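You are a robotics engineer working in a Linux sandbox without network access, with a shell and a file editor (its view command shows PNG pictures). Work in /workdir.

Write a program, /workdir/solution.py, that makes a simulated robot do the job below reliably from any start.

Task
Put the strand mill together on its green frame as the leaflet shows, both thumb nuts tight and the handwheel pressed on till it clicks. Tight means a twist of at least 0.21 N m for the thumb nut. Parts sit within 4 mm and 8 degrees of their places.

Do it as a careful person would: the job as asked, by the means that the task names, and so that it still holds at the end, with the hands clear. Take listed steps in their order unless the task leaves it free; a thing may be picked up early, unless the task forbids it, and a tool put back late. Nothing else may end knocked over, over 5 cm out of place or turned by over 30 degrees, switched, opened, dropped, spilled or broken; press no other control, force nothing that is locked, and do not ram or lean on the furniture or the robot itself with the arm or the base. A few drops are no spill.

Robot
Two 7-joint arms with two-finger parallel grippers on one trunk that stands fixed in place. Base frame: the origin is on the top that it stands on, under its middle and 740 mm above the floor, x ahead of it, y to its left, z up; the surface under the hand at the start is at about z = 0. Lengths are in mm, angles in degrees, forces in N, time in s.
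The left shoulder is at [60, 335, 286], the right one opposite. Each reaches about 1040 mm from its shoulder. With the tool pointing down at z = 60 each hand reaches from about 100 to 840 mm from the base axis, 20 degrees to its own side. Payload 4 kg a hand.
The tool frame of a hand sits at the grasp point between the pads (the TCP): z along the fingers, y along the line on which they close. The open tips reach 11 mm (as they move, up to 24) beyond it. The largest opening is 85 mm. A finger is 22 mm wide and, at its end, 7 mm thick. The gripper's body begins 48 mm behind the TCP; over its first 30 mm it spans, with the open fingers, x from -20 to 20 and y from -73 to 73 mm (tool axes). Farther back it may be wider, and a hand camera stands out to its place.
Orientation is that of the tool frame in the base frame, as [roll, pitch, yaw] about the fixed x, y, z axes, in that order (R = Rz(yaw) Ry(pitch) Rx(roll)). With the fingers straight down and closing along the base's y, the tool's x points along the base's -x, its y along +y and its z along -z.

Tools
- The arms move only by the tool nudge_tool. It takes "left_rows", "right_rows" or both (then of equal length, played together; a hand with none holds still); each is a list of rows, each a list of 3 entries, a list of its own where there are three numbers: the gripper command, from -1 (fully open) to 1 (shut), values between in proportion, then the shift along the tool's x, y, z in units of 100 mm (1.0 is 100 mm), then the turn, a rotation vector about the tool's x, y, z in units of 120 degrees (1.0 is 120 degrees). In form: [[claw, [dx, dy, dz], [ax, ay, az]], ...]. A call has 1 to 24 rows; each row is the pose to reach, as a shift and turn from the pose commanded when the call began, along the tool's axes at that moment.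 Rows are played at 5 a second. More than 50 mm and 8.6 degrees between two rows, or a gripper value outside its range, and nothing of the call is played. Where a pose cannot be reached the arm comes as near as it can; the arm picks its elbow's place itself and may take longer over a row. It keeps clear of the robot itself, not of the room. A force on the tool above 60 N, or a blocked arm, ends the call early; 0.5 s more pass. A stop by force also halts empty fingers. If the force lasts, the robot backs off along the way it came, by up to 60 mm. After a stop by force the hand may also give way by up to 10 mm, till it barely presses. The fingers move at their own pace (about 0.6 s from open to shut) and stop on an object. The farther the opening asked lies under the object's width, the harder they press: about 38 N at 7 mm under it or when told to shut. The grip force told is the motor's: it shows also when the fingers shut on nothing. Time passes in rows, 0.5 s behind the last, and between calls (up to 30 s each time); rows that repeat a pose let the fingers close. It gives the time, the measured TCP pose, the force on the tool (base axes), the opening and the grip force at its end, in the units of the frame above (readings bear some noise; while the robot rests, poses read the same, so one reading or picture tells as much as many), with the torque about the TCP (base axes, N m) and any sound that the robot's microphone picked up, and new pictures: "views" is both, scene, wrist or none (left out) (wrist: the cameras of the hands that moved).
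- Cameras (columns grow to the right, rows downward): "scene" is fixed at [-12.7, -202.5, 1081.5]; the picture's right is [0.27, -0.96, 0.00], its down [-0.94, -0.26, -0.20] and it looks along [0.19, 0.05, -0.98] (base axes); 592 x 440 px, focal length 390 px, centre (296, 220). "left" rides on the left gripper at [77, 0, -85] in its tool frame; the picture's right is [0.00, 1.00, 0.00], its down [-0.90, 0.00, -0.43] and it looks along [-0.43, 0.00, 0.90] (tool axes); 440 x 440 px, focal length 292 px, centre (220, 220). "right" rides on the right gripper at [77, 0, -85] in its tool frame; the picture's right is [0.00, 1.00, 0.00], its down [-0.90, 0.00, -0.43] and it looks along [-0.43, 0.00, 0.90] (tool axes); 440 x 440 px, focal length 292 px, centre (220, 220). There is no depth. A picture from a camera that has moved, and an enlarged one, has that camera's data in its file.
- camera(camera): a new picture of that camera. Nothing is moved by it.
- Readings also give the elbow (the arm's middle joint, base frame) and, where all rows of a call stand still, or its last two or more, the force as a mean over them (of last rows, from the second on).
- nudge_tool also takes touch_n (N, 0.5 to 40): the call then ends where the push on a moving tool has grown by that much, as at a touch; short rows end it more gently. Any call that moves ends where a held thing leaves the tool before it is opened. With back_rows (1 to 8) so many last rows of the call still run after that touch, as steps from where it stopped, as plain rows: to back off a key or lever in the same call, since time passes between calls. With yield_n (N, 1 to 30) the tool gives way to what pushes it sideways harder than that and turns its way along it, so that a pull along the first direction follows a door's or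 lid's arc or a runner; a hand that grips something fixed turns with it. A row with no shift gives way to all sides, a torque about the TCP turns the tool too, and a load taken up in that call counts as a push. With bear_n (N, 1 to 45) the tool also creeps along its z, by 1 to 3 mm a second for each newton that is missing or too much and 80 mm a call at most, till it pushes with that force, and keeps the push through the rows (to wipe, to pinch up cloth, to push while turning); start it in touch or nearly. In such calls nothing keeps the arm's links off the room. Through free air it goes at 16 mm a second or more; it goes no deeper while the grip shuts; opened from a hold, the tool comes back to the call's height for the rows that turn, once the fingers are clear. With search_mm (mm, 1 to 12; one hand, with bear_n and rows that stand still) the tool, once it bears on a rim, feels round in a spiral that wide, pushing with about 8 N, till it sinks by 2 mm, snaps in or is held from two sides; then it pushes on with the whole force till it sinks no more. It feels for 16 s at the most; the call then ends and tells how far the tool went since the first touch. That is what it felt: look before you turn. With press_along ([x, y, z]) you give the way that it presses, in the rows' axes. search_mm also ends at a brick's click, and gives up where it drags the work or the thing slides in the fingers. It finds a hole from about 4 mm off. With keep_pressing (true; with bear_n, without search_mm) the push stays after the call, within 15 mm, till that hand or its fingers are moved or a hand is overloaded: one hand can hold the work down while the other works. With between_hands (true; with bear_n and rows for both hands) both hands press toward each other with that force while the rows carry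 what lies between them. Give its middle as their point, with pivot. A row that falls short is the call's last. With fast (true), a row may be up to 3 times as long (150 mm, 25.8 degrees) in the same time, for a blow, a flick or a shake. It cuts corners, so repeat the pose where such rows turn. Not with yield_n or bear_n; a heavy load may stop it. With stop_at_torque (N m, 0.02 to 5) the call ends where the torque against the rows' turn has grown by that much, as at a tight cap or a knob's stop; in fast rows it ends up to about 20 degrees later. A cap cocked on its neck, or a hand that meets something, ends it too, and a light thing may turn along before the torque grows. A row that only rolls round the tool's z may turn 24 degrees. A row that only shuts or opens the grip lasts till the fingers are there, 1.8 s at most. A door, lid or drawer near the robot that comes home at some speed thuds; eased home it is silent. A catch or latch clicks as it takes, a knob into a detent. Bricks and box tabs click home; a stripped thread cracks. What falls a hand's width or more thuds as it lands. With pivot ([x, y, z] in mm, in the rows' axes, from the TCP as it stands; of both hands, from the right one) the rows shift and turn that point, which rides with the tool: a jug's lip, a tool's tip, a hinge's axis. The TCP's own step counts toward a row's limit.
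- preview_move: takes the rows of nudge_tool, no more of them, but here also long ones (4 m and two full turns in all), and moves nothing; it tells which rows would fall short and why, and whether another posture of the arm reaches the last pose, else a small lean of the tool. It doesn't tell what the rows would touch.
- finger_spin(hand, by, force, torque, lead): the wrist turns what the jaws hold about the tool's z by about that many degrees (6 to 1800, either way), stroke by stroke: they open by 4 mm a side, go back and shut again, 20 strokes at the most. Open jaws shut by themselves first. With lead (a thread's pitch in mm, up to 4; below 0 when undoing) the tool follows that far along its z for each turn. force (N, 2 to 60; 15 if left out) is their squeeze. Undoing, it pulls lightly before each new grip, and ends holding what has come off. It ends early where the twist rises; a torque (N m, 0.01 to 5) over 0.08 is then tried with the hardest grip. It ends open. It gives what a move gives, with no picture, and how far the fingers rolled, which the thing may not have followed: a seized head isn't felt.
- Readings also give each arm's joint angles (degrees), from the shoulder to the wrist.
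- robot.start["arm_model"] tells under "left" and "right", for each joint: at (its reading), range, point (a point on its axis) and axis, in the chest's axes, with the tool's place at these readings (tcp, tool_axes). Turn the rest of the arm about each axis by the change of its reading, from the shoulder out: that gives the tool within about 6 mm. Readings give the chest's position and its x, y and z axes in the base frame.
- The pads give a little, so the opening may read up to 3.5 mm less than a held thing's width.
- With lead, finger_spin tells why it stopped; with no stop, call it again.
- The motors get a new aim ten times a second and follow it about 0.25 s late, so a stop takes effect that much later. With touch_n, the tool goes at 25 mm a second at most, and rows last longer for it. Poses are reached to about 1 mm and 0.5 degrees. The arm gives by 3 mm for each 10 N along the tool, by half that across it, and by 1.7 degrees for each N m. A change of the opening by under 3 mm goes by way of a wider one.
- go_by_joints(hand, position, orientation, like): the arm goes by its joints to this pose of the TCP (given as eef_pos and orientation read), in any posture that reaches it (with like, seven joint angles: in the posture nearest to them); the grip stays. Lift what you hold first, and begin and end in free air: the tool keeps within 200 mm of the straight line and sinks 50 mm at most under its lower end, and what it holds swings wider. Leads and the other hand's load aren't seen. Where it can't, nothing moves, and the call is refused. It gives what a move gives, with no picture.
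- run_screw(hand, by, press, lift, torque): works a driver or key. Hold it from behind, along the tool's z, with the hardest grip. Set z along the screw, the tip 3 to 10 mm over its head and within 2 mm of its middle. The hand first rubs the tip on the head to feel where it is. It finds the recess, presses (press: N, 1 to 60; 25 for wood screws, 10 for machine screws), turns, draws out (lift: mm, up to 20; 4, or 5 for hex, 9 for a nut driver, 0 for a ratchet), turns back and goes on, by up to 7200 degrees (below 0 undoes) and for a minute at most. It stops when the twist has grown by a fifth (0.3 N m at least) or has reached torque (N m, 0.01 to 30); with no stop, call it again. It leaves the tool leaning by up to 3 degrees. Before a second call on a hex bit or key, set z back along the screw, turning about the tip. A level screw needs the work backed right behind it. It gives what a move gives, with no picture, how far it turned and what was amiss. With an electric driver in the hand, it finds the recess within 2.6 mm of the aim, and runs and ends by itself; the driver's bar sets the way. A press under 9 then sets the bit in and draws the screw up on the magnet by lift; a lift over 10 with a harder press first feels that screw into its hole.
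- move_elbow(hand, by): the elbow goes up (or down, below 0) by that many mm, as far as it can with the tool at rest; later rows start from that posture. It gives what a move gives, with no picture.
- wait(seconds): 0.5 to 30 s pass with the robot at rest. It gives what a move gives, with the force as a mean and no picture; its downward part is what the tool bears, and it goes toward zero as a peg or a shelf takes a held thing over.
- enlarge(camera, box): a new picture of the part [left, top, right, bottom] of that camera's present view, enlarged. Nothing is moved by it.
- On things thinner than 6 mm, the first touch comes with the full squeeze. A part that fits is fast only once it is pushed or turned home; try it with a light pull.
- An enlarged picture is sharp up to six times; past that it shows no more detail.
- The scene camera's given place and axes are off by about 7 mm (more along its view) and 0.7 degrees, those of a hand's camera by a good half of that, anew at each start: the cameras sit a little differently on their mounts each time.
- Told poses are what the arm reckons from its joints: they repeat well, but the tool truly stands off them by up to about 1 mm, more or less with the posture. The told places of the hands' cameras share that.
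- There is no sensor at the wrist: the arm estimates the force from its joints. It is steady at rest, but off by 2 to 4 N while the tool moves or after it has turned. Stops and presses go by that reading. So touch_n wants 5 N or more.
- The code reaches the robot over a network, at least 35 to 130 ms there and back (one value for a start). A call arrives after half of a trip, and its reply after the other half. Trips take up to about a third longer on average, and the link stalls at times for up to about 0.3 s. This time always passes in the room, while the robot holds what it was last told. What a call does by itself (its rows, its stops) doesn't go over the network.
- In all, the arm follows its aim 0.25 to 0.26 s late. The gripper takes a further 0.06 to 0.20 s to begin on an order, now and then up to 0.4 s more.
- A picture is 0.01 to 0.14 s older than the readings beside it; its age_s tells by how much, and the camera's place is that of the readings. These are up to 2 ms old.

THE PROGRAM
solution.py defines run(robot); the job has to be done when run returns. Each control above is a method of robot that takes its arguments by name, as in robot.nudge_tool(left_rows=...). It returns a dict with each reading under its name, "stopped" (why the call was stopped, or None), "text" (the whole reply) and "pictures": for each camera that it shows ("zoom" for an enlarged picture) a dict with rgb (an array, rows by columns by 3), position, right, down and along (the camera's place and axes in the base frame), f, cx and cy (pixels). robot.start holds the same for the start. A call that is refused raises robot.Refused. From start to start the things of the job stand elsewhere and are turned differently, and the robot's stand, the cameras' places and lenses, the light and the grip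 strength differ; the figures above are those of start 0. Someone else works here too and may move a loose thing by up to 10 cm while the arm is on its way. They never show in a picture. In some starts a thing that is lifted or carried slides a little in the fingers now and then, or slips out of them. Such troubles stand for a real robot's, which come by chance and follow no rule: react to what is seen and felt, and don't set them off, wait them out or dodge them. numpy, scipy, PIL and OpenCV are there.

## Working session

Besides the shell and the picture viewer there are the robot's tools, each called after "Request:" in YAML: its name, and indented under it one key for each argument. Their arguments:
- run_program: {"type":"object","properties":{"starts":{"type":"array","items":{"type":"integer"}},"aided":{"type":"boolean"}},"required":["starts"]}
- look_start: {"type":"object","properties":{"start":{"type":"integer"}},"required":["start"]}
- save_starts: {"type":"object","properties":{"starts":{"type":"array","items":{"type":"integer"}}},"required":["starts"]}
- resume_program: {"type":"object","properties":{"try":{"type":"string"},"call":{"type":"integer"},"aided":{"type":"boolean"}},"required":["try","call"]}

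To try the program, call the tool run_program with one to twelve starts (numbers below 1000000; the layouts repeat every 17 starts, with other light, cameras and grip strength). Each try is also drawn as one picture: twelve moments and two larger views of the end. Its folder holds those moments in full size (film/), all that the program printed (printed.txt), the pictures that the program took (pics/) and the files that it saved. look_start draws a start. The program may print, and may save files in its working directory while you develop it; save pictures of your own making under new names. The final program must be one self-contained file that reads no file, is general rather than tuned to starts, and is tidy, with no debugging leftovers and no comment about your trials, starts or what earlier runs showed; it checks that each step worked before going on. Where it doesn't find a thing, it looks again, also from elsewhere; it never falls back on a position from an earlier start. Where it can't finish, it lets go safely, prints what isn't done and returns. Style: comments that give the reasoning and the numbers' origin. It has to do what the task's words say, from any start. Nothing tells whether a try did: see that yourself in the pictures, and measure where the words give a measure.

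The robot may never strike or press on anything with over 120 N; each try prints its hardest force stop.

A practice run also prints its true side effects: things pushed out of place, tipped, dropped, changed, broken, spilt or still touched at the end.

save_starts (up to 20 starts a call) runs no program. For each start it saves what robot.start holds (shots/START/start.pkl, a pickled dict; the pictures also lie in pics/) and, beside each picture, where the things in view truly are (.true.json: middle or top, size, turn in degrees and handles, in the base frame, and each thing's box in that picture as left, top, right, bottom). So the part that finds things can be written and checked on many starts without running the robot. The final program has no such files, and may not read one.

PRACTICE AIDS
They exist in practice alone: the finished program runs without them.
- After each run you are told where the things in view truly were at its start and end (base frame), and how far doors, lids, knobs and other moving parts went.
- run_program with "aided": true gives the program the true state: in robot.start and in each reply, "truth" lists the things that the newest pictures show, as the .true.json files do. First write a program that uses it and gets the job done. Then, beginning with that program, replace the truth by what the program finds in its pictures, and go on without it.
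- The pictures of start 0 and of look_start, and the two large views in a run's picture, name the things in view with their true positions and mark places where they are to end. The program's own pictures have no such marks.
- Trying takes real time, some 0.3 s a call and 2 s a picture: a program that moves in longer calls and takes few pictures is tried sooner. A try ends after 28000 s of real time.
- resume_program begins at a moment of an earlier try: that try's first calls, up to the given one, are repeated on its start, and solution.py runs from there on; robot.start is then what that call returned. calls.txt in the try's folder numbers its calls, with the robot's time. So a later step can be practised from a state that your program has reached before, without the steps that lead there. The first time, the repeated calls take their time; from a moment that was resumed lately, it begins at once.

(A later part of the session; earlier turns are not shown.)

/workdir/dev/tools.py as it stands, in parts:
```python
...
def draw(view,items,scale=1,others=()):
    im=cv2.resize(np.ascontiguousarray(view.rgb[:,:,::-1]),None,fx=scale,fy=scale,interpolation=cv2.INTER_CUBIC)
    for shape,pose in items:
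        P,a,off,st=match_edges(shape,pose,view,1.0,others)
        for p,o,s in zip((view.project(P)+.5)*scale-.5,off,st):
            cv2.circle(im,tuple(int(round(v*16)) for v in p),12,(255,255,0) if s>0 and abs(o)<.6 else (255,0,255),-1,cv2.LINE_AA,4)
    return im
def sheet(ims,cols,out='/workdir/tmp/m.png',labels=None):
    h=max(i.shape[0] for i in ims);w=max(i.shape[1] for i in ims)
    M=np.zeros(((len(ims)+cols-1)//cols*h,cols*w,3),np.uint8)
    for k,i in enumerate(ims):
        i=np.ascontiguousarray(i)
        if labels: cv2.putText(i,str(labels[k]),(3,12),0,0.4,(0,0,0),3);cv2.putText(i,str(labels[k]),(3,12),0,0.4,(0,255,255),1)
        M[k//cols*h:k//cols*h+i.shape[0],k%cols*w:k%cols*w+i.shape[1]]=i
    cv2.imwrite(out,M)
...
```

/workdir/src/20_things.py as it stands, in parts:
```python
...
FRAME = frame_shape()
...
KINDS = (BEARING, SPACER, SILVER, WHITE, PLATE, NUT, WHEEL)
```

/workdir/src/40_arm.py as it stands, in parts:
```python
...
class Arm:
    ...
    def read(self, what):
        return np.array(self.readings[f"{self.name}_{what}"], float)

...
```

```bash
cd /workdir && cat src/40_arm.py
```

```text
# ---------------------------------------------------------------------------
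# The arms.
# ---------------------------------------------------------------------------

class Trouble(Exception):
    """A step did not go as planned; it may be tried again."""


FULL_OPENING = 85.0
PARKED = np.array([-60.0, 5, 0, 92, 0, 83, 0])      # hand 350 mm up, out to the arm's own side
LINK_RADIUS = 50.0
# The robot's mast: foot, neck, bracket and the pole that leans back by 10 degrees.
MAST = [rod((0, 0, 0), (0, 0, 52), 53), cuboid((-38, 38), (-36, 36), (50, 115)),
        cuboid((-145, 60), (-28, 28), (108, 142)), rod((-15, 0, 140), (-165, 0, 1000), 22)]


def tip_reach(width):
    """How far the fingertips reach beyond the TCP: they swing on 57 mm links, from 11 to 24 mm."""
    return np.sqrt(57.0 ** 2 - (width / 2 - 6) ** 2) - 32.9


@functools.lru_cache(None)
def hand_solids(width):
    """The gripper with its camera at this opening, in tool axes."""
    tip, inner = tip_reach(width), width / 2
    solids = [cuboid((-13, 13), (-22, 22), (-70, -47)), cuboid((-13, 13), (-44, 44), (-100, -62)),
              rod((0, 0, -97), (0, 0, -200), 41), cuboid((-59, -33), (-20, 20), (-123, -79)),
              Solid((15, 18, 14), shift(85, 0, -99) @ turn(Y, -26)), cuboid((35, 85), (-45, 45), (-162, -112))]
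    for side in (-1, 1):
        solids += [cuboid((-11, 11), (side * inner, side * (inner + 7.5)), (tip - 38, tip)),
                   cuboid((-8, 8), (side * (inner + 7), side * (inner + 13.5)), (tip - 38, tip - 5)),
                   cuboid((-19.5, 19.5), (side * 7, side * 20), (-88, -57))]
        knuckle, elbow = (0, side * (inner + 8), tip - 36), (0, side * (inner + 31), tip - 46)
        for a, b, half_x in (((0, side * 13, -77), knuckle, 17), (knuckle, elbow, 13), (elbow, (0, side * 65, tip - 92), 13)):
            a, b = np.array(a), np.array(b)
            solids.append(Solid((half_x, 7, np.linalg.norm(b - a) / 2 + 6), pose_of((a + b) / 2, axes_along(b - a, X))))
    return solids


@functools.lru_cache(None)
def hand_skin(width):
    """Points on the hand; close enough near the fingers that no 8 mm post slips between them."""
    return np.vstack([s.skin(8.0 if s.pose[2, 3] > -75 else 20.0) for s in hand_solids(width)])


def pointing_down(yaw):
    """Tool axes with the fingers straight down and the camera out towards this heading."""
    return axes_along(-Z, spin(Z, yaw) @ X)


class Chain:
    """The kinematics of one arm, from the robot's own arm model wound back to zero readings."""

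    def __init__(self, model, chest):
        pose, points, axes = chest, [], []
        for axis, point, reading in zip(model["axis"], np.array(model["point"]), model["at"]):
            axis = unit(np.array(axis))
            points.append(apply(pose, point))
            axes.append(pose[:3, :3] @ axis)
            pose = pose @ pose_of(point) @ turn(axis, -reading) @ pose_of(-point)
        self.points, self.axes = np.array(points), np.array(axes)
        self.tool = pose @ pose_of(model["tcp"], Rotation.from_matrix(np.transpose(model["tool_axes"])).as_matrix())
        self.low, self.high = np.transpose(model["range"])
        self.shoulder = np.r_[self.points[0, :2], self.points[1, 2]]

    def forward(self, joints):
        """For each row of joint angles: the joints' points and axes, and the tool's pose."""
        joints = np.atleast_2d(joints)
        poses, points, axes = np.tile(np.eye(4), (len(joints), 1, 1)), [], []
        for point, axis, angles in zip(self.points, self.axes, joints.T):
            points.append(poses[:, :3, :3] @ point + poses[:, :3, 3])
            axes.append(poses[:, :3, :3] @ axis)
            poses[:, :3, :3] = poses[:, :3, :3] @ spin(axis, angles)
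            poses[:, :3, 3] = points[-1] - poses[:, :3, :3] @ point
        return np.stack(points, 1), np.stack(axes, 1), poses @ self.tool

    def follow(self, joints, target):
        """The nearest postures that put the tool at the target, and which of them got there."""
        for _ in range(4):
            points, axes, tool = self.forward(joints)
            # 300 mm of shift weigh as much as a radian of turn.
            miss = np.hstack([(target[:3, 3] - tool[:, :3, 3]) / 300,
                              Rotation.from_matrix(target[:3, :3] @ tool[:, :3, :3].swapaxes(1, 2)).as_rotvec()])
            rates = np.concatenate([np.cross(axes, tool[:, None, :3, 3] - points) / 300, axes], 2)
            step = rates @ np.linalg.solve(rates.swapaxes(1, 2) @ rates + 1e-4 * np.eye(6), miss[..., None])
            joints = joints + np.degrees(step[..., 0])
        return joints, np.linalg.norm(miss, axis=1) < 1 / 300

    def spare(self, joints):
        """Degrees left to the nearer end of each joint."""
        return np.minimum(joints - self.low, self.high - joints)

    def postures(self, target):
        """Elbow-up postures for a tool pose, with the elbow swung to either side and the wrist either way over."""
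        upper, fore, hand = np.diff(np.r_[self.points[[1, 3, 5], 2], self.tool[2, 3]])
        wrist = target[:3, 3] - hand * target[:3, 2] - self.shoulder
        span = np.linalg.norm(wrist)
        if not 235 < span < upper + fore - 8:     # the elbow folds to 145 degrees, and is kept from stretching
            return np.zeros((0, 7))
        axes = axes_along(wrist, Z)
        lift = np.degrees(np.arccos((upper ** 2 + span ** 2 - fore ** 2) / (2 * upper * span)))
        elbow = spin(Z, np.arange(-48, 49, 12)) @ spin(Y, lift) @ Z @ axes.T

        def bearings(v):
            return np.degrees(np.arctan2(v[:, 1], v[:, 0])), np.degrees(np.arccos(np.clip(v[:, 2], -1, 1)))

        q1, q2 = bearings(elbow)
        arm = spin(Z, q1) @ spin(Y, q2)
        q3, q4 = bearings(np.einsum("nij,ni->nj", arm, (wrist - upper * elbow) / fore))
        rest = (arm @ spin(Z, q3) @ spin(Y, q4)).swapaxes(1, 2) @ target[:3, :3] @ self.tool[:3, :3].T
        q5, q6 = bearings(rest[:, :, 2])
        joints = np.column_stack([q1, q2, q3, q4, q5, q6, bearings(rest[:, 2] * [-1, 1, 1])[0]])
        joints = np.vstack([joints, joints * [1, 1, 1, 1, 1, -1, 1] + [0, 0, 0, 0, 180, 0, 180]])
        joints, there = self.follow((joints * np.sign(self.axes.sum(1)) + 180) % 360 - 180, target)
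        return joints[there & (self.spare(joints).min(1) > 2)]

    def links(self, joints):
        """Points along the middle of the arm, from half way up the upper arm to the hand's root."""
        shoulder, elbow, wrist, flange = self.forward(joints)[0][0, [1, 3, 5, 6]]
        return np.vstack([np.linspace((shoulder + elbow) / 2, elbow, 5), np.linspace(elbow, wrist, 8),
                          np.linspace(wrist, (wrist + 2 * flange) / 3, 4)])


class Arm:
    """One arm with its gripper and camera. Poses given to it are those of the tool in the base frame."""

    def __init__(self, robot, name, readings):
        self.robot, self.name, self.readings = robot, name, readings
        chest = pose_of(readings["chest position"], Rotation.from_matrix(np.transpose(readings["chest axes"])).as_matrix())
        self.chain = Chain(readings["arm_model"][name], chest)
        self.lens = View(readings["pictures"][name])
        self.camera = inverse(self.pose) @ self.lens.told
        self.mount = np.eye(4)      # how the camera truly sits, against what is told
        self.aim = self.pose        # rows count from the commanded pose, so that is kept track of
        self.opening = FULL_OPENING
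        self.held = None            # the part in the fingers ...
        self.hold = None            # ... and its pose in tool axes

    def read(self, what):
        return np.array(self.readings[f"{self.name}_{what}"], float)

    @property
    def pose(self):
        return pose_of(self.read("eef_pos"), Rotation.from_euler("xyz", self.read("orientation"), degrees=True).as_matrix())

    @property
    def joints(self):
        return self.read("joint angles")

    @property
    def width(self):
        return float(self.read("grip_width"))

    def column(self):
        """The arm's fixed foot, up to over the shoulder."""
        return rod(self.chain.shoulder * [1, 1, 0], self.chain.shoulder + 50 * Z, LINK_RADIUS)

    def solids(self, joints):
        """The whole arm in a posture: foot, three links and a drum round the hand."""
        points, _, tool = self.chain.forward(joints)
        points = points[0, [1, 3, 5, 6]]
        links = [rod(a - 40 * unit(b - a), b + 40 * unit(b - a), LINK_RADIUS) for a, b in zip(points, points[1:])]
        return [self.column(), *links, rod((0, 0, 25), (0, 0, -170), 100).at(tool[0])]

    def play(self, targets, **options):
        """One row for each target pose. Gives the robot's reply."""
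        steps = [inverse(self.aim) @ target for target in targets]
        claw = 1 - 2 * self.opening / FULL_OPENING
        rows = [[claw, (step[:3, 3] / 100).tolist(), (rotvec(step) / 120).tolist()] for step in steps]
        try:
            reply = self.robot.nudge_tool(**{f"{self.name}_rows": rows}, **options)
        except self.robot.Refused as refusal:
            raise Trouble(f"a move was refused: {refusal}") from None
        self.readings.update(reply)
        way = targets[-1][:3, 3] - self.aim[:3, 3]
        if "row's line" in (reply["stopped"] or "") and way @ way > 1:
            self.aim = between(self.aim, targets[-1], (self.pose[:3, 3] - self.aim[:3, 3]) @ way / (way @ way))
        elif reply["stopped"] or "bear_n" in options or gap(self.pose, targets[-1])[0] > 6:
            self.aim = self.pose
        else:
            self.aim = targets[-1]
        return reply

    def slide(self, target, step=25.0, **options):
        """Go straight to the target by so many mm a row. Gives the reason if it stopped on the way."""
        distance, angle = gap(self.aim, target)
        count = int(np.ceil(max(distance / step, angle / 6, 1)))
        targets = [between(self.aim, target, (k + 1) / count) for k in range(count)]
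        for first in range(0, count, 24):
            stopped = self.play(targets[first:first + 24], **options)["stopped"]
            if stopped:
                return stopped
        return None

    def swing(self, joints):
        """Go by the joints to this posture. Gives the reason if it stopped on the way."""
        target = self.chain.forward(joints)[2][0]
        orientation = Rotation.from_matrix(target[:3, :3]).as_euler("xyz", degrees=True)
        try:
            reply = self.robot.go_by_joints(hand=self.name, position=target[:3, 3].tolist(),
                                            orientation=orientation.tolist(), like=joints.tolist())
        except self.robot.Refused as refusal:
            raise Trouble(f"a joint move was refused: {refusal}") from None
        self.readings.update(reply)
        self.aim = self.pose if reply["stopped"] or gap(self.pose, target)[0] > 3 else target
        return reply["stopped"]

    def open_to(self, width):
        self.opening = float(np.clip(width, 0, FULL_OPENING))
        self.play([self.aim] * 2)

    def look(self, point=None, size=None):
        """A picture by the hand's camera; enlarged to so many mm round a point if one is given."""
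        side = self.lens.rgb.shape[0]
        half = side / 2
        if point is not None:
            self.lens.pose = self.pose @ self.camera @ self.mount
            depth = max(apply(inverse(self.lens.pose), point)[2], 30)
            half = np.clip(self.lens.f * size / depth / 2, side / 12, half)       # sharp up to six times
        if half < side / 2:
            middle = np.clip(self.lens.project(point), half, side - half)
            box = [int(round(v)) for v in (*(middle - half), *(middle + half))]
            picture = self.robot.enlarge(camera=self.name, box=box)["pictures"]["zoom"]
        else:
            picture = self.robot.camera(camera=self.name)["pictures"][self.name]
        fingers = [s.at(self.pose) for s in hand_solids(round(self.width)) if s.pose[2, 3] > -85]
        return View(picture, self.mount, fingers)

    def eyeing(self, point, distance, yaw, lean):
        """The tool pose that has the camera look at a point from this heading, leaning so far from upright."""
        out = spin(Z, yaw) @ X
        along = spin(np.cross(Z, out), lean) @ -Z
        right = pointing_down(yaw)[:, 1]
        return pose_of(point - distance * along, axes_along(along, right)) @ inverse(self.camera)
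```

```bash
cd /workdir && cat src/50_bench.py; cat dev/survey.py dev/tools.py; cat mont.py
```

```text
# ---------------------------------------------------------------------------
# The bench: what stands where, and how the arms get about in it.
# ---------------------------------------------------------------------------

BLOCK_BOARD, ROLLER_BOARD = (190, 200), (200, 220)
TRAVEL_MARGIN = 14.0    # mm kept from everything in joint moves, whose path is known less well
# Camera stations as (x, y, lean): the table in front, then from a slant the strip by the mast.
STATIONS = {"left": [(300, 450, 0), (300, 130, 0), (70, 160, 24)], "right": [(300, -400, 0), (300, -110, 0), (70, -160, 24)]}
MORE_STATIONS = {"left": [(430, 330, -12), (100, 540, 24), (200, 200, 20), (420, 60, -12)],
                 "right": [(430, -300, -12), (180, 0, 25), (100, -520, 24), (250, 150, -10)]}


class Part:
    """One loose or fitted part. Its pose is None while it is lost."""

    def __init__(self, kind):
        self.kind, self.pose, self.fitted = kind, None, False

    @property
    def centre(self):
        return apply(self.pose, self.kind.middle)

    def solids(self):
        return self.kind.shape.at(self.pose)


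class Bench:
    def __init__(self, robot):
        readings = dict(robot.start)
        self.arms = [Arm(robot, name, readings) for name in ("left", "right")]
        self.parts = [Part(kind) for kind in KINDS for _ in range(kind.count)]
        self.frame = None
        self.boards, self.clutter = [], []
        self.bare = None    # mm of bare wood round each cell of the map
        # Till the leaflet is seen, the whole back of the table counts as taken up to its height.
        self.backdrop = [cuboid((430, 900), (-1500, 1500), (0, 270))]

    def other(self, arm):
        return self.arms[arm is self.arms[0]]

    def lying(self, without=None):
        held = [arm.held for arm in self.arms]
        return [part for part in self.parts if part.pose is not None and part is not without and part not in held]

    def mill(self, without=None):
        """The solids of the frame and of all parts that are not in a hand."""
        frame = [] if self.frame is None else FRAME.at(self.frame)
        return frame + [solid for part in self.lying(without) for solid in part.solids()]

    def obstacles(self, arm, without=None, more=()):
        """All that an arm must keep off, each grown by how well its place is known."""
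        other = self.other(arm)
        robot = [s.grown(4) for s in MAST] + [s.grown(10) for s in (arm.column(), *other.solids(PARKED))]
        things = [cuboid((-500, 1000), (-1500, 1500), (-200, 0)), *self.mill(without), *more]
        return Obstacles(robot + [s.grown(1.5) for s in things] + [s.grown(2) for s in self.boards] +
                         [s.grown(8) for s in self.backdrop + self.clutter])

    # -- getting about ------------------------------------------------------

    def clearance(self, arm, joints, obstacles):
        tool = arm.chain.forward(joints)[2][0]
        points = hand_skin(round(arm.width))
        if arm.held:
            points = np.vstack([points, apply(arm.hold, arm.held.kind.skin)])
        return min(obstacles.clearance(apply(tool, points)), self.link_clearance(arm, joints, obstacles))

    @staticmethod
    def link_clearance(arm, joints, obstacles):
        return obstacles.clearance(arm.chain.links(joints), 2 * LINK_RADIUS) - LINK_RADIUS

    def route(self, arm, goal):
        """Postures that lead to the goal in straight joint moves clear of everything, or None."""
        obstacles, chain = self.obstacles(arm), arm.chain
        nodes = [arm.joints, goal]
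        for end in nodes[:2]:
            joints = end[None]
            for _ in range(3):
                joints, there = chain.follow(joints, shift(z=70) @ chain.forward(joints)[2][0])
                if there[0] and chain.spare(joints).min() > 0:
                    nodes.append(joints[0])
        nodes += [np.array([q1, 10, 0, 82, 0, 88, end[6]]) for q1 in (-50, -15, 20, 55) for end in nodes[:2]]
        rooms = [min(self.clearance(arm, node, obstacles) - 1, TRAVEL_MARGIN) for node in nodes[:2]]
        rooms += [TRAVEL_MARGIN] * (len(nodes) - 2)

        def is_clear(i, j):
            # An end may be closer to things than the margin; the way must then draw off from there.
            count = int(np.abs((nodes[j] - nodes[i]) * [1, 1, 1, 1, 0.6, 0.6, 0.3]).max() / 2.5) + 2
            return all(self.clearance(arm, joints, obstacles) > min(TRAVEL_MARGIN, rooms[i] + 2 * k, rooms[j] + 2 * (count - k))
                       for k, joints in enumerate(np.linspace(nodes[i], nodes[j], count + 1)))

        queue, done = [(0.0, [0])], set()
        while queue:
            cost, path = heapq.heappop(queue)
            if path[-1] in done or len(path) > 1 and not is_clear(*path[-2:]):
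                continue
            if path[-1] == 1:
                return [nodes[i] for i in path[1:]]
            done.add(path[-1])
            for j in set(range(len(nodes))) - done:
                longer = [nodes[i] for i in (*path, j, 1)]
                heapq.heappush(queue, (np.linalg.norm(np.diff(longer, axis=0), axis=1).sum() + 10 * len({*path, j, 1}), path + [j]))
        return None

    def travel(self, arm, goal):
        """Bring an arm to a posture, with the other one parked."""
        if goal is not PARKED:
            self.park(self.other(arm))
        way = self.route(arm, goal)
        if way is None:
            raise Trouble(f"the {arm.name} arm has no clear way")
        while way:
            # The robot takes a joint move only if the tool stays near the straight line; so halve long ones.
            tools = arm.chain.forward(np.linspace(arm.joints, way[0], 9))[2][:, :3, 3]
            if (np.linalg.norm(tools - np.linspace(tools[0], tools[-1], 9), axis=1).max() > 120
                    or tools[:, 2].min() < tools[[0, -1], 2].min() - 30):
                way.insert(0, (arm.joints + way[0]) / 2)
                continue
            stopped = arm.swing(way.pop(0))
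            if stopped:
                raise Trouble(stopped)

    def park(self, arm):
        if gap(arm.pose, arm.chain.forward(PARKED)[2][0])[0] > 10:
            self.travel(arm, PARKED)

    def posture_for(self, arm, poses, obstacles):
        """The easiest posture for the first of these poses from which straight moves lead through the rest.

        Gives (strain, joints), or None. Straight moves fall short at a joint's end and go astray
        where the wrist is stretched out, so both count as strain.
        """
        chain = arm.chain
        joints = chain.postures(poses[-1])
        strain = np.zeros(len(joints))
        way = [poses[-1]]
        for a, b in zip(poses[::-1], poses[-2::-1]):
            count = int(gap(a, b)[0] / 60) + 1
            way += [between(a, b, (k + 1) / count) for k in range(count)]
        for pose in way:
            if not len(joints):
                return None
            joints, there = chain.follow(joints, pose)
            spare = chain.spare(joints)
            strain = np.maximum(strain, np.maximum(0, [15, 15, 15, 8, 25, 15, 30] - spare).sum(1)
                                + np.maximum(0, 15 - np.abs(joints[:, 5])))
            keep = there & (spare > [5, 5, 5, 2, 8, 4, 8]).all(1)
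            joints, strain = joints[keep], strain[keep]
        if not len(joints):
            return None
        elbows = chain.forward(joints)[0][:, 3, 2]
        strain += (elbows.max() - elbows) / 10 + np.maximum(0, np.abs(joints[:, 4]) - 90) / 6
        for k in np.argsort(strain + np.abs(joints - arm.joints).max(1) / 40):
            if min(self.link_clearance(arm, q, obstacles) for q in (joints[k], chain.follow(joints[[k]], poses[-1])[0][0])) > 0:
                return strain[k], joints[k]
        return None

    def view_from(self, arm, poses):
        """Bring the open hand to the first of these poses that it can take. Tells whether it did."""
        obstacles = self.obstacles(arm)
        for pose in poses:
            posture = self.posture_for(arm, [pose], obstacles)
            if posture and obstacles.clearance(apply(pose, hand_skin(round(arm.width)))) > TRAVEL_MARGIN:
                try:
                    self.travel(arm, posture[1])
                    return True
                except Trouble as trouble:
                    print(f"looking from elsewhere: {trouble}")
        return False

    # -- finding things -----------------------------------------------------

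    def overview(self, arm, station):
        """A wide picture from 560 mm over a station, or None if the arm cannot go there."""
        x, y, lean = station
        if not self.view_from(arm, [arm.eyeing(np.array([x, y, 0.0]), 560, yaw, lean) for yaw in (0, -30, 30)]):
            return None
        view = arm.look()
        view.covers += MAST + arm.solids(arm.joints)[:2] + self.other(arm).solids(PARKED)
        return view

    def survey(self):
        """Find the frame, the leaflet and the boards, true up the cameras, then find the parts."""
        for arm in self.arms:
            arm.slide(shift(z=max(0, 380 - arm.aim[2, 3])) @ arm.aim)
        for arm in self.arms:
            self.park(arm)
        views = []
        for stations in (STATIONS, MORE_STATIONS):
            views += [(arm, self.overview(arm, station)) for arm in self.arms for station in stations[arm.name]]
            views = [(arm, view) for arm, view in views if view]
            self.frame = Map([view for _, view in views], BOARD_TOP).find_frame()
            if self.frame is not None:
                break
        else:
            raise Trouble("the green frame was not found")
        leaflet = Map([view for _, view in views], 0).find_leaflet(self.frame)
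        if leaflet is not None:
            # A tent card, 420 wide, 193 deep and 265 high; the wall is right behind it.
            self.backdrop = [Solid((45, 214, 141), leaflet @ turn(Y, 20) @ shift(45, 0, 141)),
                             cuboid((96, 193), (-214, 214), (0, 265)).at(leaflet),
                             cuboid((leaflet[0, 3] + 193, 1200), (-1500, 1500), (0, 1500))]
        self.calibrate()
        for arm, view in views:
            view.pose = view.told @ arm.mount
        views = [view for _, view in views]
        table = Map(views, BOARD_TOP)
        for size, side in ((BLOCK_BOARD, 1), (ROLLER_BOARD, -1)):
            pose = table.find_board(size, self.frame[:3, 3] + side * 250 * Y)
            self.boards.append(Solid((size[0] / 2 + 1, size[1] / 2 + 1, BOARD_TOP - 0.5), pose))
        self.find_parts()
        self.note_clutter(Map(views, 0))

    def calibrate(self):
        """Each hand looks at the frame from four sides; a badly known mount shows as a disagreement."""
        middle, shots = self.frame[:3, 3] + 45 * Z, []
        for arm in self.arms[::-1]:
            out, views = heading(middle - arm.chain.shoulder), []
            for yaw in (-135, -45, 45, 135):
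                if self.view_from(arm, [arm.eyeing(middle, 320, out + share * yaw, lean)
                                        for share in (1, 0.7) for lean in (20, 10, 30, 0, 40, -10)]):
                    views.append(arm.look(middle, 270))
            shots.append(views)
        self.frame, mounts = fit_mounts(self.frame, shots)
        for arm, mount, views in zip(self.arms[::-1], mounts, shots):
            arm.mount = mount
            trace("mount", arm.name, mount, len(views), self.frame)

    def lost(self):
        return [part for part in self.parts if part.pose is None]

    def find_parts(self, near=None):
        """Look from station after station, the nearest to a point first, till no part is missing."""
        for stations in (STATIONS, MORE_STATIONS):
            visits = [(arm, station) for arm in self.arms for station in stations[arm.name]]
            if near is not None:
                visits.sort(key=lambda visit: np.linalg.norm(visit[1][:2] - near[:2]))
            for arm, station in visits:
                if not self.lost():
                    return
                view = self.overview(arm, station)
                if view:
                    self.search(arm, view)

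    def search(self, arm, view):
        """Enlarge each patch of the view that is neither table nor a known thing, and name it if it is a part."""
        classes = colour_classes(view)
        rows, columns = np.indices(view.rgb.shape[:2])
        ground = view.on_plane(np.dstack([columns, rows]), BOARD_TOP)
        table = np.zeros(rows.shape, np.uint8)
        wood = cv2.findNonZero(cv2.erode(classes["wood"].astype(np.uint8), np.ones((7, 7))))
        if wood is None:
            return
        cv2.fillConvexPoly(table, cv2.convexHull(wood), 1)
        # Parts are laid out within an arm's length of the frame; steeper than 40 degrees, they show well.
        open_ = (table > 0) & ~(classes["wood"] | classes["green"]) & ~silhouette(view, view.covers + self.backdrop[:2], 3)
        open_ &= ~silhouette(view, [solid for solid in FRAME.at(self.frame) if solid.is_round], 1)
        tried = []
        while self.lost():
            mask = open_ & ~silhouette(view, [solid for part in self.lying() for solid in part.solids()], 4)
            mask = cv2.morphologyEx(mask.astype(np.uint8), cv2.MORPH_CLOSE, np.ones((3, 3)))
            count, labels = cv2.connectedComponents(cv2.morphologyEx(mask, cv2.MORPH_OPEN, np.ones((3, 3))))
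            for label in range(1, count):
                centre, sides, _ = cv2.minAreaRect(ground[labels == label][:, :2].astype(np.float32))
                point, length = np.array([*centre, BOARD_TOP]), max(sides)
                kinds = [kind for kind in KINDS if any(part.kind is kind for part in self.lost())
                         and kind.radius * 0.9 < length < 2 * kind.radius + 70 and min(sides) > 11
                         and np.any([classes[name][labels == label] for name in kind.colours], 0).mean() > 0.35]
                if (not kinds or any(np.linalg.norm(point - old) < 6 for old in tried)
                        or angle_between(view.eye - point, Z) > 38 or np.linalg.norm(point - self.frame[:3, 3]) > 560):
                    continue
                tried.append(point)
                size = max(length, 2 * max(kind.radius for kind in kinds)) + 45
                close = arm.look(point, size)
                close.covers = view.covers
                found = identify(close, point, kinds, max(20, length / 3), self.mill())
                trace("search", point, sides, [k.name for k in kinds], found and (found[0].name, found[1]), view=close, found=found)
                if found and all(np.linalg.norm(part.centre - apply(found[1], found[0].middle)) > 14 for part in self.lying()):
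                    next(part for part in self.lost() if part.kind is found[0]).pose = found[1]
                    break
            else:
                return

    def note_clutter(self, table):
        """Box in whatever else stands on the table, and note where the wood is bare."""
        wood = (table.share["wood"] > 0.5).astype(np.uint8)
        top = np.zeros_like(wood)
        cv2.fillConvexPoly(top, cv2.convexHull(cv2.findNonZero(cv2.erode(wood, np.ones((9, 9))))), 1)
        foreign = sum(table.share[name] for name in ("red", "brass", "black", "pale")) > 0.7
        count, labels = cv2.connectedComponents((foreign & (top > 0)).astype(np.uint8))
        known = Obstacles(self.mill() + self.backdrop[:2] + MAST + [arm.column() for arm in self.arms])
        for label in range(1, count):
            cells = Map.GRID[labels == label]
            if len(cells) > 50 and known.clearance(cells[::3] + BOARD_TOP * Z) > 5:
                centre, sides, yaw = cv2.minAreaRect(cells[:, :2].astype(np.float32))
                # Coloured things here are low; a large white one is another leaflet.
                tall = len(cells) > 500 and (table.share["pale"] + table.share["black"])[labels == label].mean() > 0.5
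                self.clutter.append(Solid((sides[0] / 2, sides[1] / 2, 270 if tall else 50), pose_of((*centre, 0), spin(Z, yaw))))
                trace("clutter", centre, sides, tall)
        self.bare = cv2.distanceTransform(top, cv2.DIST_L2, 3) * Map.CELL


def run(robot):
    TRACE["file"]=open("trace.txt","w")
    b=Bench(robot)
    ov=b.overview
    def overview(arm,st):
        v=ov(arm,st)
        if v: trace("overview",arm.name,st,view=v)
        return v
    b.overview=overview
    b.survey()
    pickle.dump(dict(parts=[(p.kind.name,p.pose) for p in b.parts],frame=b.frame,boards=[s.__dict__ for s in b.boards],clutter=[s.__dict__ for s in b.clutter],backdrop=[s.__dict__ for s in b.backdrop],bare=b.bare,mounts=[a.mount for a in b.arms]),open('bench.pkl','wb'))
import glob,pickle,sys,time,json
import numpy as np,cv2
np.set_printoptions(precision=2,suppress=True,linewidth=180)
for _f in sorted(glob.glob('/workdir/src/*.py')): exec(compile(open(_f).read(),_f,'exec'))
def draw(view,items,scale=1,others=()):
    im=cv2.resize(np.ascontiguousarray(view.rgb[:,:,::-1]),None,fx=scale,fy=scale,interpolation=cv2.INTER_CUBIC)
    for shape,pose in items:
        P,a,off,st=match_edges(shape,pose,view,1.0,others)
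        for p,o,s in zip((view.project(P)+.5)*scale-.5,off,st):
            cv2.circle(im,tuple(int(round(v*16)) for v in p),12,(255,255,0) if s>0 and abs(o)<.6 else (255,0,255),-1,cv2.LINE_AA,4)
    return im
def sheet(ims,cols,out='/workdir/tmp/m.png',labels=None):
    h=max(i.shape[0] for i in ims);w=max(i.shape[1] for i in ims)
    M=np.zeros(((len(ims)+cols-1)//cols*h,cols*w,3),np.uint8)
    for k,i in enumerate(ims):
        i=np.ascontiguousarray(i)
        if labels: cv2.putText(i,str(labels[k]),(3,12),0,0.4,(0,0,0),3);cv2.putText(i,str(labels[k]),(3,12),0,0.4,(0,255,255),1)
        M[k//cols*h:k//cols*h+i.shape[0],k%cols*w:k%cols*w+i.shape[1]]=i
    cv2.imwrite(out,M)
def pp(T): return '%s %s'%(T[:3,3].round(2),Rotation.from_matrix(T[:3,:3]).as_euler('xyz',degrees=True).round(2))
def dim_jac(make,dims,pose,view,P,A):
    from scipy.spatial import cKDTree
    eye=apply(inverse(pose),view.eye)
    p0=apply(pose,make(**dims).outline(eye)[0]);idx=cKDTree(p0).query(P)[1];J=[]
    for k in dims:
        for e in (1e-3,-1e-3):
            p1=apply(pose,make(**dict(dims,**{k:dims[k]+e})).outline(eye)[0])
            if len(p1)==len(p0): break
        J.append(((p1-p0)[idx]*A).sum(1)/e)
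    return np.array(J).T.reshape(len(P),len(dims))
def measure(make,dims,poses,views,mounts,reaches,free_mount=True,slack=(.5,.1)):
    # views: (view, hand, pose index)
    n=len(views);nd=len(dims);o_m=6*len(poses);o_d=o_m+12;o_v=o_d+nd;N=o_v+6*n
    sl=[np.zeros(6) for v in views]
    for reach in reaches:
        H=np.eye(N)*1e-3;g=np.zeros(N);rms=[]
        for i,(v,h,k) in enumerate(views):
            v.pose=nudged(v.told@mounts[h],sl[i])
            P,A,off,st=match_edges(make(**dims),poses[k],v,reach)
            w=edge_weights(off,st,reach)/.3**2/3
            J=np.zeros((len(P),N));J[:,6*k:6*k+6]=levers(P,A,poses[k][:3,3]);c=-levers(P,A,v.eye)
            m=o_m+6*(h=='right');R=v.pose[:3,:3]
            if free_mount: J[:,m:m+6]=np.hstack([c[:,:3]@R,c[:,3:]@R])
            J[:,o_v+6*i:o_v+6*i+6]=c
            if reach<=2.5 and nd: J[:,o_d:o_v]=dim_jac(make,dims,poses[k],v,P,A)
            H+=J.T@(J*w[:,None]);g+=J.T@(w*off);rms.append(np.median(abs(off[st>0])))
            pr=1/np.repeat([slack[0],np.radians(slack[1])],3)**2;s=slice(o_v+6*i,o_v+6*i+6)
            H[s,s]+=np.diag(pr);g[s]-=pr*sl[i]
        x=np.linalg.solve(H,g)
        poses=[nudged(p,x[6*k:6*k+6]) for k,p in enumerate(poses)]
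        for j,h in enumerate(('left','right')): mounts[h]=mounts[h]@nudged(np.eye(4),x[o_m+6*j:o_m+6*j+6])
        dims={k:dims[k]+x[o_d+j] for j,k in enumerate(dims)}
        for i in range(n): sl[i]+=x[o_v+6*i:o_v+6*i+6]
    print('res',np.array(rms));print({k:round(float(v),2) for k,v in dims.items()})
    for p in poses: print(pp(p))
    return dims,poses,mounts,np.array(sl)*[1,1,1,57.3,57.3,57.3]
import sys,cv2,numpy as np
# usage: mont.py out cols scale files...
out,cols,scale=sys.argv[1],int(sys.argv[2]),float(sys.argv[3])
ims=[]
for f in sys.argv[4:]:
    im=cv2.imread(f)
    if scale!=1: im=cv2.resize(im,None,fx=scale,fy=scale,interpolation=cv2.INTER_AREA if scale<1 else cv2.INTER_CUBIC)
    cv2.putText(im,f.split('/')[-1][:-4],(3,12),0,0.4,(0,0,0),3);cv2.putText(im,f.split('/')[-1][:-4],(3,12),0,0.4,(0,255,255),1)
    ims.append(im)
h=max(i.shape[0] for i in ims);w=max(i.shape[1] for i in ims)
rows=(len(ims)+cols-1)//cols
M=np.zeros((rows*h,cols*w,3),np.uint8)
for k,i in enumerate(ims): M[k//cols*h:k//cols*h+i.shape[0],k%cols*w:k%cols*w+i.shape[1]]=i
cv2.imwrite(out,M)
```

View /workdir/start0/pics/000_scene.png

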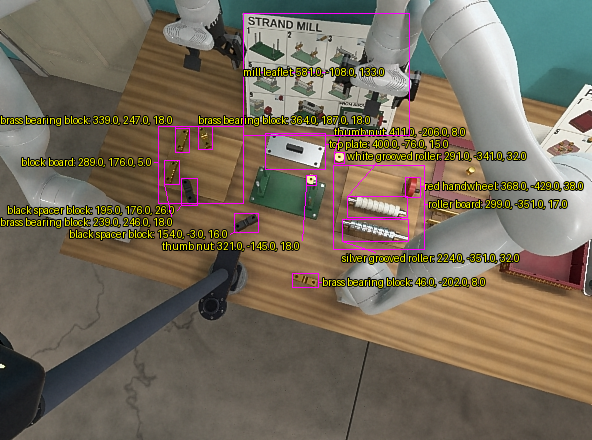

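```bash
cd /workdir && ls runs/007_start10 runs/007_start10/film pics tmp shots/0 shots/0/pics | head -120; cat runs/007_start10/trace.txt | cut -c1-220; cat runs/007_start10/printed.txt; cat dump.py; cat shots/0/pics/*scene*.true.json | head -c 2500
```

```text
pics:

runs/007_start10:
bench.pkl
calls.txt
film
film.png
pics
printed.txt
solution.py
trace.txt
views.pkl

runs/007_start10/film:
00_0s.png
01_18s.png
02_32s.png
03_46s.png
04_70s.png
05_80s.png
06_86s.png
07_102s.png
08_133s.png
09_147s.png
10_165s.png
11_183s.png

shots/0:
pics
start.pkl

shots/0/pics:
000_left.json
000_left.png
000_left.true.json
000_right.json
000_right.png
000_right.true.json
000_scene.json
000_scene.png
000_scene.true.json

tmp:
a.py
d
k.py
m.png
m0.png
m1.png
m2.png
mounts4.pkl
n.png
overview left [300 450 0] #1 (cpu 2)
overview left [300 130 0] #2 (cpu 2)
overview left [70 160 24] #3 (cpu 2)
overview right [300 -400 0] #4 (cpu 2)
overview right [300 -110 0] #5 (cpu 2)
overview right [70 -160 24] #6 (cpu 2)
frame <270.0 114.0 0.0 | 0.0 0.0 0.0> 0.72 (cpu 4)
leaflet <504.0 198.0 0.0 | 0.0 0.0 -4.0> 1.45 (cpu 6)
mount right <-0.4 3.7 4.2 | 0.4 0.2 -0.3> 4 <269.4 110.5 0.0 | -0.0 0.1 0.3> (cpu 8)
mount left <2.3 -0.4 -1.5 | -0.0 -0.4 0.1> 4 <269.4 110.5 0.0 | -0.0 0.1 0.3> (cpu 8)
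board <294.0 333.0 0.0 | 0.0 0.0 1.5> 2.05 (cpu 11)
board <210.0 -141.0 0.0 | 0.0 0.0 9.0> 2.11 (cpu 14)
overview left [300 450 0] #7 (cpu 15)
search [446.33 471.08 10.00] [18.68 67.88] [black spacer block] [black spacer block <444.2 469.6 13.3 | 0.1 0.2 -12.3>] #8 (cpu 15)
search [344.54 404.63 10.00] [66.88 21.19] [brass bearing block thumb nut] [brass bearing block <343.7 404.3 11.2 | 179.6 -5.0 2.7>] #9 (cpu 17)
search [378.40 231.53 10.00] [58.36 24.38] [brass bearing block thumb nut] [brass bearing block <376.4 231.5 12.7 | 16.8 -11.8 35.9>] #10 (cpu 18)
search [213.82 493.13 10.00] [65.17 18.73] [black spacer block] [black spacer block <215.8 491.8 14.1 | -0.1 -1.5 -135.9>] #11 (cpu 19)
search [405.08 83.39 10.00] [135.83 69.97] [brass bearing block silver roller white roller top plate] [top plate <406.1 59.2 -4.8 | -0.9 -1.1 -3.6>] #12 (cpu 21)
search [241.55 401.00 10.00] [65.04 18.99] [brass bearing block thumb nut] [brass bearing block <241.6 400.6 11.1 | -179.0 4.5 1.9>] #13 (cpu 23)
search [148.40 139.69 10.00] [24.53 16.91] [thumb nut] None #14 (cpu 24)
search [117.74 139.28 10.00] [24.05 27.21] [thumb nut] None #15 (cpu 24)
overview left [300 130 0] #16 (cpu 24)
search [392.91 -234.43 10.00] [27.77 27.20] [thumb nut] [thumb nut <392.4 -233.8 11.9 | 0.1 -0.4 157.9>] #17 (cpu 25)
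search [289.83 -220.33 10.00] [54.34 46.64] [brass bearing block thumb nut handwheel] None #18 (cpu 26)
search [264.16 218.42 10.00] [15.15 22.70] [thumb nut] [thumb nut <265.5 209.9 18.8 | 90.8 0.1 -0.1>] #19 (cpu 27)
search [203.26 -182.61 10.00] [31.05 97.04] [brass bearing block silver roller white roller] [silver roller <200.2 -138.3 23.8 | -1.3 0.7 9.7>] #20 (cpu 28)
search [151.78 136.00 10.00] [14.70 32.34] [brass bearing block] [brass bearing block <134.5 137.5 5.4 | 0.2 0.4 -6.2>] #21 (cpu 30)
overview left [70 160 24] #22 (cpu 30)
search [126.47 -153.31 10.00] [28.03 155.25] [white roller] [white roller <134.9 -147.6 28.3 | -0.5 -3.2 9.9>] #23 (cpu 30)
overview right [300 -400 0] #24 (cpu 30)
search [287.14 -186.88 10.00] [56.10 38.34] [handwheel] None #25 (cpu 31)
overview right [300 -110 0] #26 (cpu 31)
search [289.34 -208.12 10.00] [57.93 31.79] [handwheel] [handwheel <289.7 -199.2 32.8 | 1.0 2.2 9.4>] #27 (cpu 31)
clutter [330.60 694.20] [368.09 111.94] True (cpu 32)
clutter [309.62 -660.17] [215.51 288.33] False (cpu 32)
clutter [214.66 -346.55] [6.85 104.93] False (cpu 32)
clutter [239.25 -779.25] [33.94 31.82] False (cpu 32)
clutter [315.00 -780.00] [33.94 33.94] False (cpu 32)
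clutter [469.50 -375.00] [186.00 195.00] False (cpu 32)
clutter [595.50 -649.50] [291.00 225.00] True (cpu 32)
looking from elsewhere: the left arm has no clear way
looking from elsewhere: the left arm has no clear way
looking from elsewhere: the left arm has no clear way
looking from elsewhere: the left arm has no clear way
import pickle,sys,cv2,os
L=pickle.load(open(sys.argv[1]+'/log.pkl','rb'))
os.makedirs('tmp/d',exist_ok=True)
for p in L: cv2.imwrite('tmp/d/%s.png'%p['name'],p['rgb'][:,:,::-1])
{"time_s": 0.0, "things": [{"name": "brass bearing block", "centre": [46.0, -202.0, 8.0], "size": [18.0, 66.0, 15.0], "yaw": 177.0, "tilt": 0, "foot_top_z": [0.0, 15.0], "box": [292, 273, 318, 287]}, {"name": "black spacer block", "centre": [195.0, 176.0, 26.0], "size": [18.0, 66.0, 31.0], "yaw": -56.0, "tilt": 0, "foot_top_z": [10.0, 41.0], "box": [181, 178, 197, 205]}, {"name": "brass bearing block", "centre": [239.0, 246.0, 18.0], "size": [18.0, 66.0, 15.0], "yaw": -90.0, "tilt": 180, "foot_top_z": [10.0, 25.0], "box": [164, 160, 179, 184]}, {"name": "brass bearing block", "centre": [364.0, 187.0, 18.0], "size": [18.0, 66.0, 15.0], "yaw": -52.0, "tilt": 0, "foot_top_z": [10.0, 25.0], "box": [198, 126, 212, 149]}, {"name": "black spacer block", "centre": [154.0, -3.0, 16.0], "size": [18.0, 66.0, 31.0], "yaw": -136.0, "tilt": 0, "foot_top_z": [0.0, 31.0], "box": [234, 213, 258, 232]}, {"name": "brass bearing block", "centre": [339.0, 247.0, 18.0], "size": [18.0, 66.0, 15.0], "yaw": -90.0, "tilt": 180, "foot_top_z": [10.0, 25.0], "box": [175, 128, 189, 152]}, {"name": "top plate", "centre": [400.0, -76.0, 15.0], "size": [164.0, 66.0, 29.0], "yaw": -91.0, "tilt": 0, "foot_top_z": [0.0, 29.0], "box": [265, 133, 325, 169]}, {"name": "silver grooved roller", "centre": [224.0, -351.0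, 32.0], "size": [30.0, 30.0, 182.0], "yaw": 4.0, "tilt": 90, "foot_top_z": [17.0, 47.0], "box": [342, 219, 408, 241]}, {"name": "white grooved roller", "centre": [291.0, -341.0, 32.0], "size": [30.0, 30.0, 164.0], "yaw": -3.0, "tilt": 90, "foot_top_z": [17.0, 47.0], "box": [347, 196, 407, 217]}, {"name": "thumb nut", "centre": [321.0, -145.0, 18.0], "size": [28.0, 28.0, 15.0], "yaw": 176.0, "tilt": 0, "foot_top_z": [10.0, 25.0], "box": [306, 175, 316, 185]}, {"name": "thumb nut", "centre": [411.0, -206.0, 8.0], "size": [28.0, 28.0, 15.0], "yaw": 73.0, "tilt": 0, "foot_top_z": [0.0, 15.0], "box": [334, 152, 344, 163]}, {"name": "red handwheel", "centre": [368.0, -429.0, 38.0], "size": [56.0, 56.0, 38.0], "yaw": -179.0, "tilt": 90, "foot_top_z": [9.0, 67.0], "box": [405, 177, 420, 197]}, {"name": "mill leaflet", "centre": [581.0, -108.0, 133.0], "size": [420.0, 193.0, 265.0], "yaw": -81.0, "tilt": 0, "foot_top_z": [0.0, 265.0], "box": [243, 13, 409, 135]}, {"name": "block board", "centre": [289.0, 176.0, 5.0], "size": [200.0, 190.0, 10.0], "yaw": -90.0, "tilt": 0, "foot_top_z": [0.0, 10.0], "box": [158, 126, 243, 203]}, {"name": "roller board", "centre": [299.0, -351.0, 17.0], "size"
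```

```bash
cd /workdir && for s in 0 1 2 3 4 10; do python3 -c "
import json;print([json.load(open('shots/$s/pics/000_%s.json'%c)).get('f') or json.load(open('shots/$s/pics/000_%s.json'%c)) for c in ('left','right','scene')])"; done
cat >> dev/tools.py <<'EOF'
def mk(cls,d):
    o=cls.__new__(cls);o.__dict__.update(d);return o
def load_views(run):
    out={}
    with open('/workdir/runs/%s/views.pkl'%run,'rb') as f:
        while True:
            try: d=pickle.load(f)
            except EOFError: break
            v=mk(View,d['view']);v.rgb=cv2.imdecode(v.rgb,1);v.smooth=cv2.GaussianBlur(v.rgb.astype(np.float32),(0,0),0.9)
            v.covers=[mk(Solid,s) for s in v.covers];d['view']=v
            d['others']=[mk(Solid,s) for s in d.get('others',[])]
            out[d['n']]=d
    return out
SHAPES={k.name:k.shape for k in KINDS};SHAPES['frame']=FRAME
KIND={k.name:k for k in KINDS}
def show(run,ns,cols=3,scale=1,marks=True):
    V=load_views(run) if isinstance(run,str) else run
    sheet([draw(V[n]['view'],[(SHAPES[V[n]['found'][0]],V[n]['found'][1])] if V[n]['found'] and marks else [],scale,V[n]['others']) for n in ns],cols,labels=['%d %s'%(n,V[n]['what']) for n in ns])
EOF
cat > show.py <<'EOF'
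import sys
exec(open('/workdir/dev/tools.py').read())
run=sorted(glob.glob('/workdir/runs/*'+sys.argv[1]))[-1].split('/')[-1]
show(run,[int(n) for n in sys.argv[4:]],int(sys.argv[2]),abs(float(sys.argv[3])),float(sys.argv[3])>0)
EOF
python3 show.py 007_start10 3 1 5 18 27 10 20 23
```

```text
[291.9, 291.9, 390.1]
[291.9, 291.9, 425.6]
[291.9, 291.9, 604.4]
[291.9, 291.9, 442.2]
[291.9, 291.9, 604.4]
[291.9, 291.9, 531.8]
```

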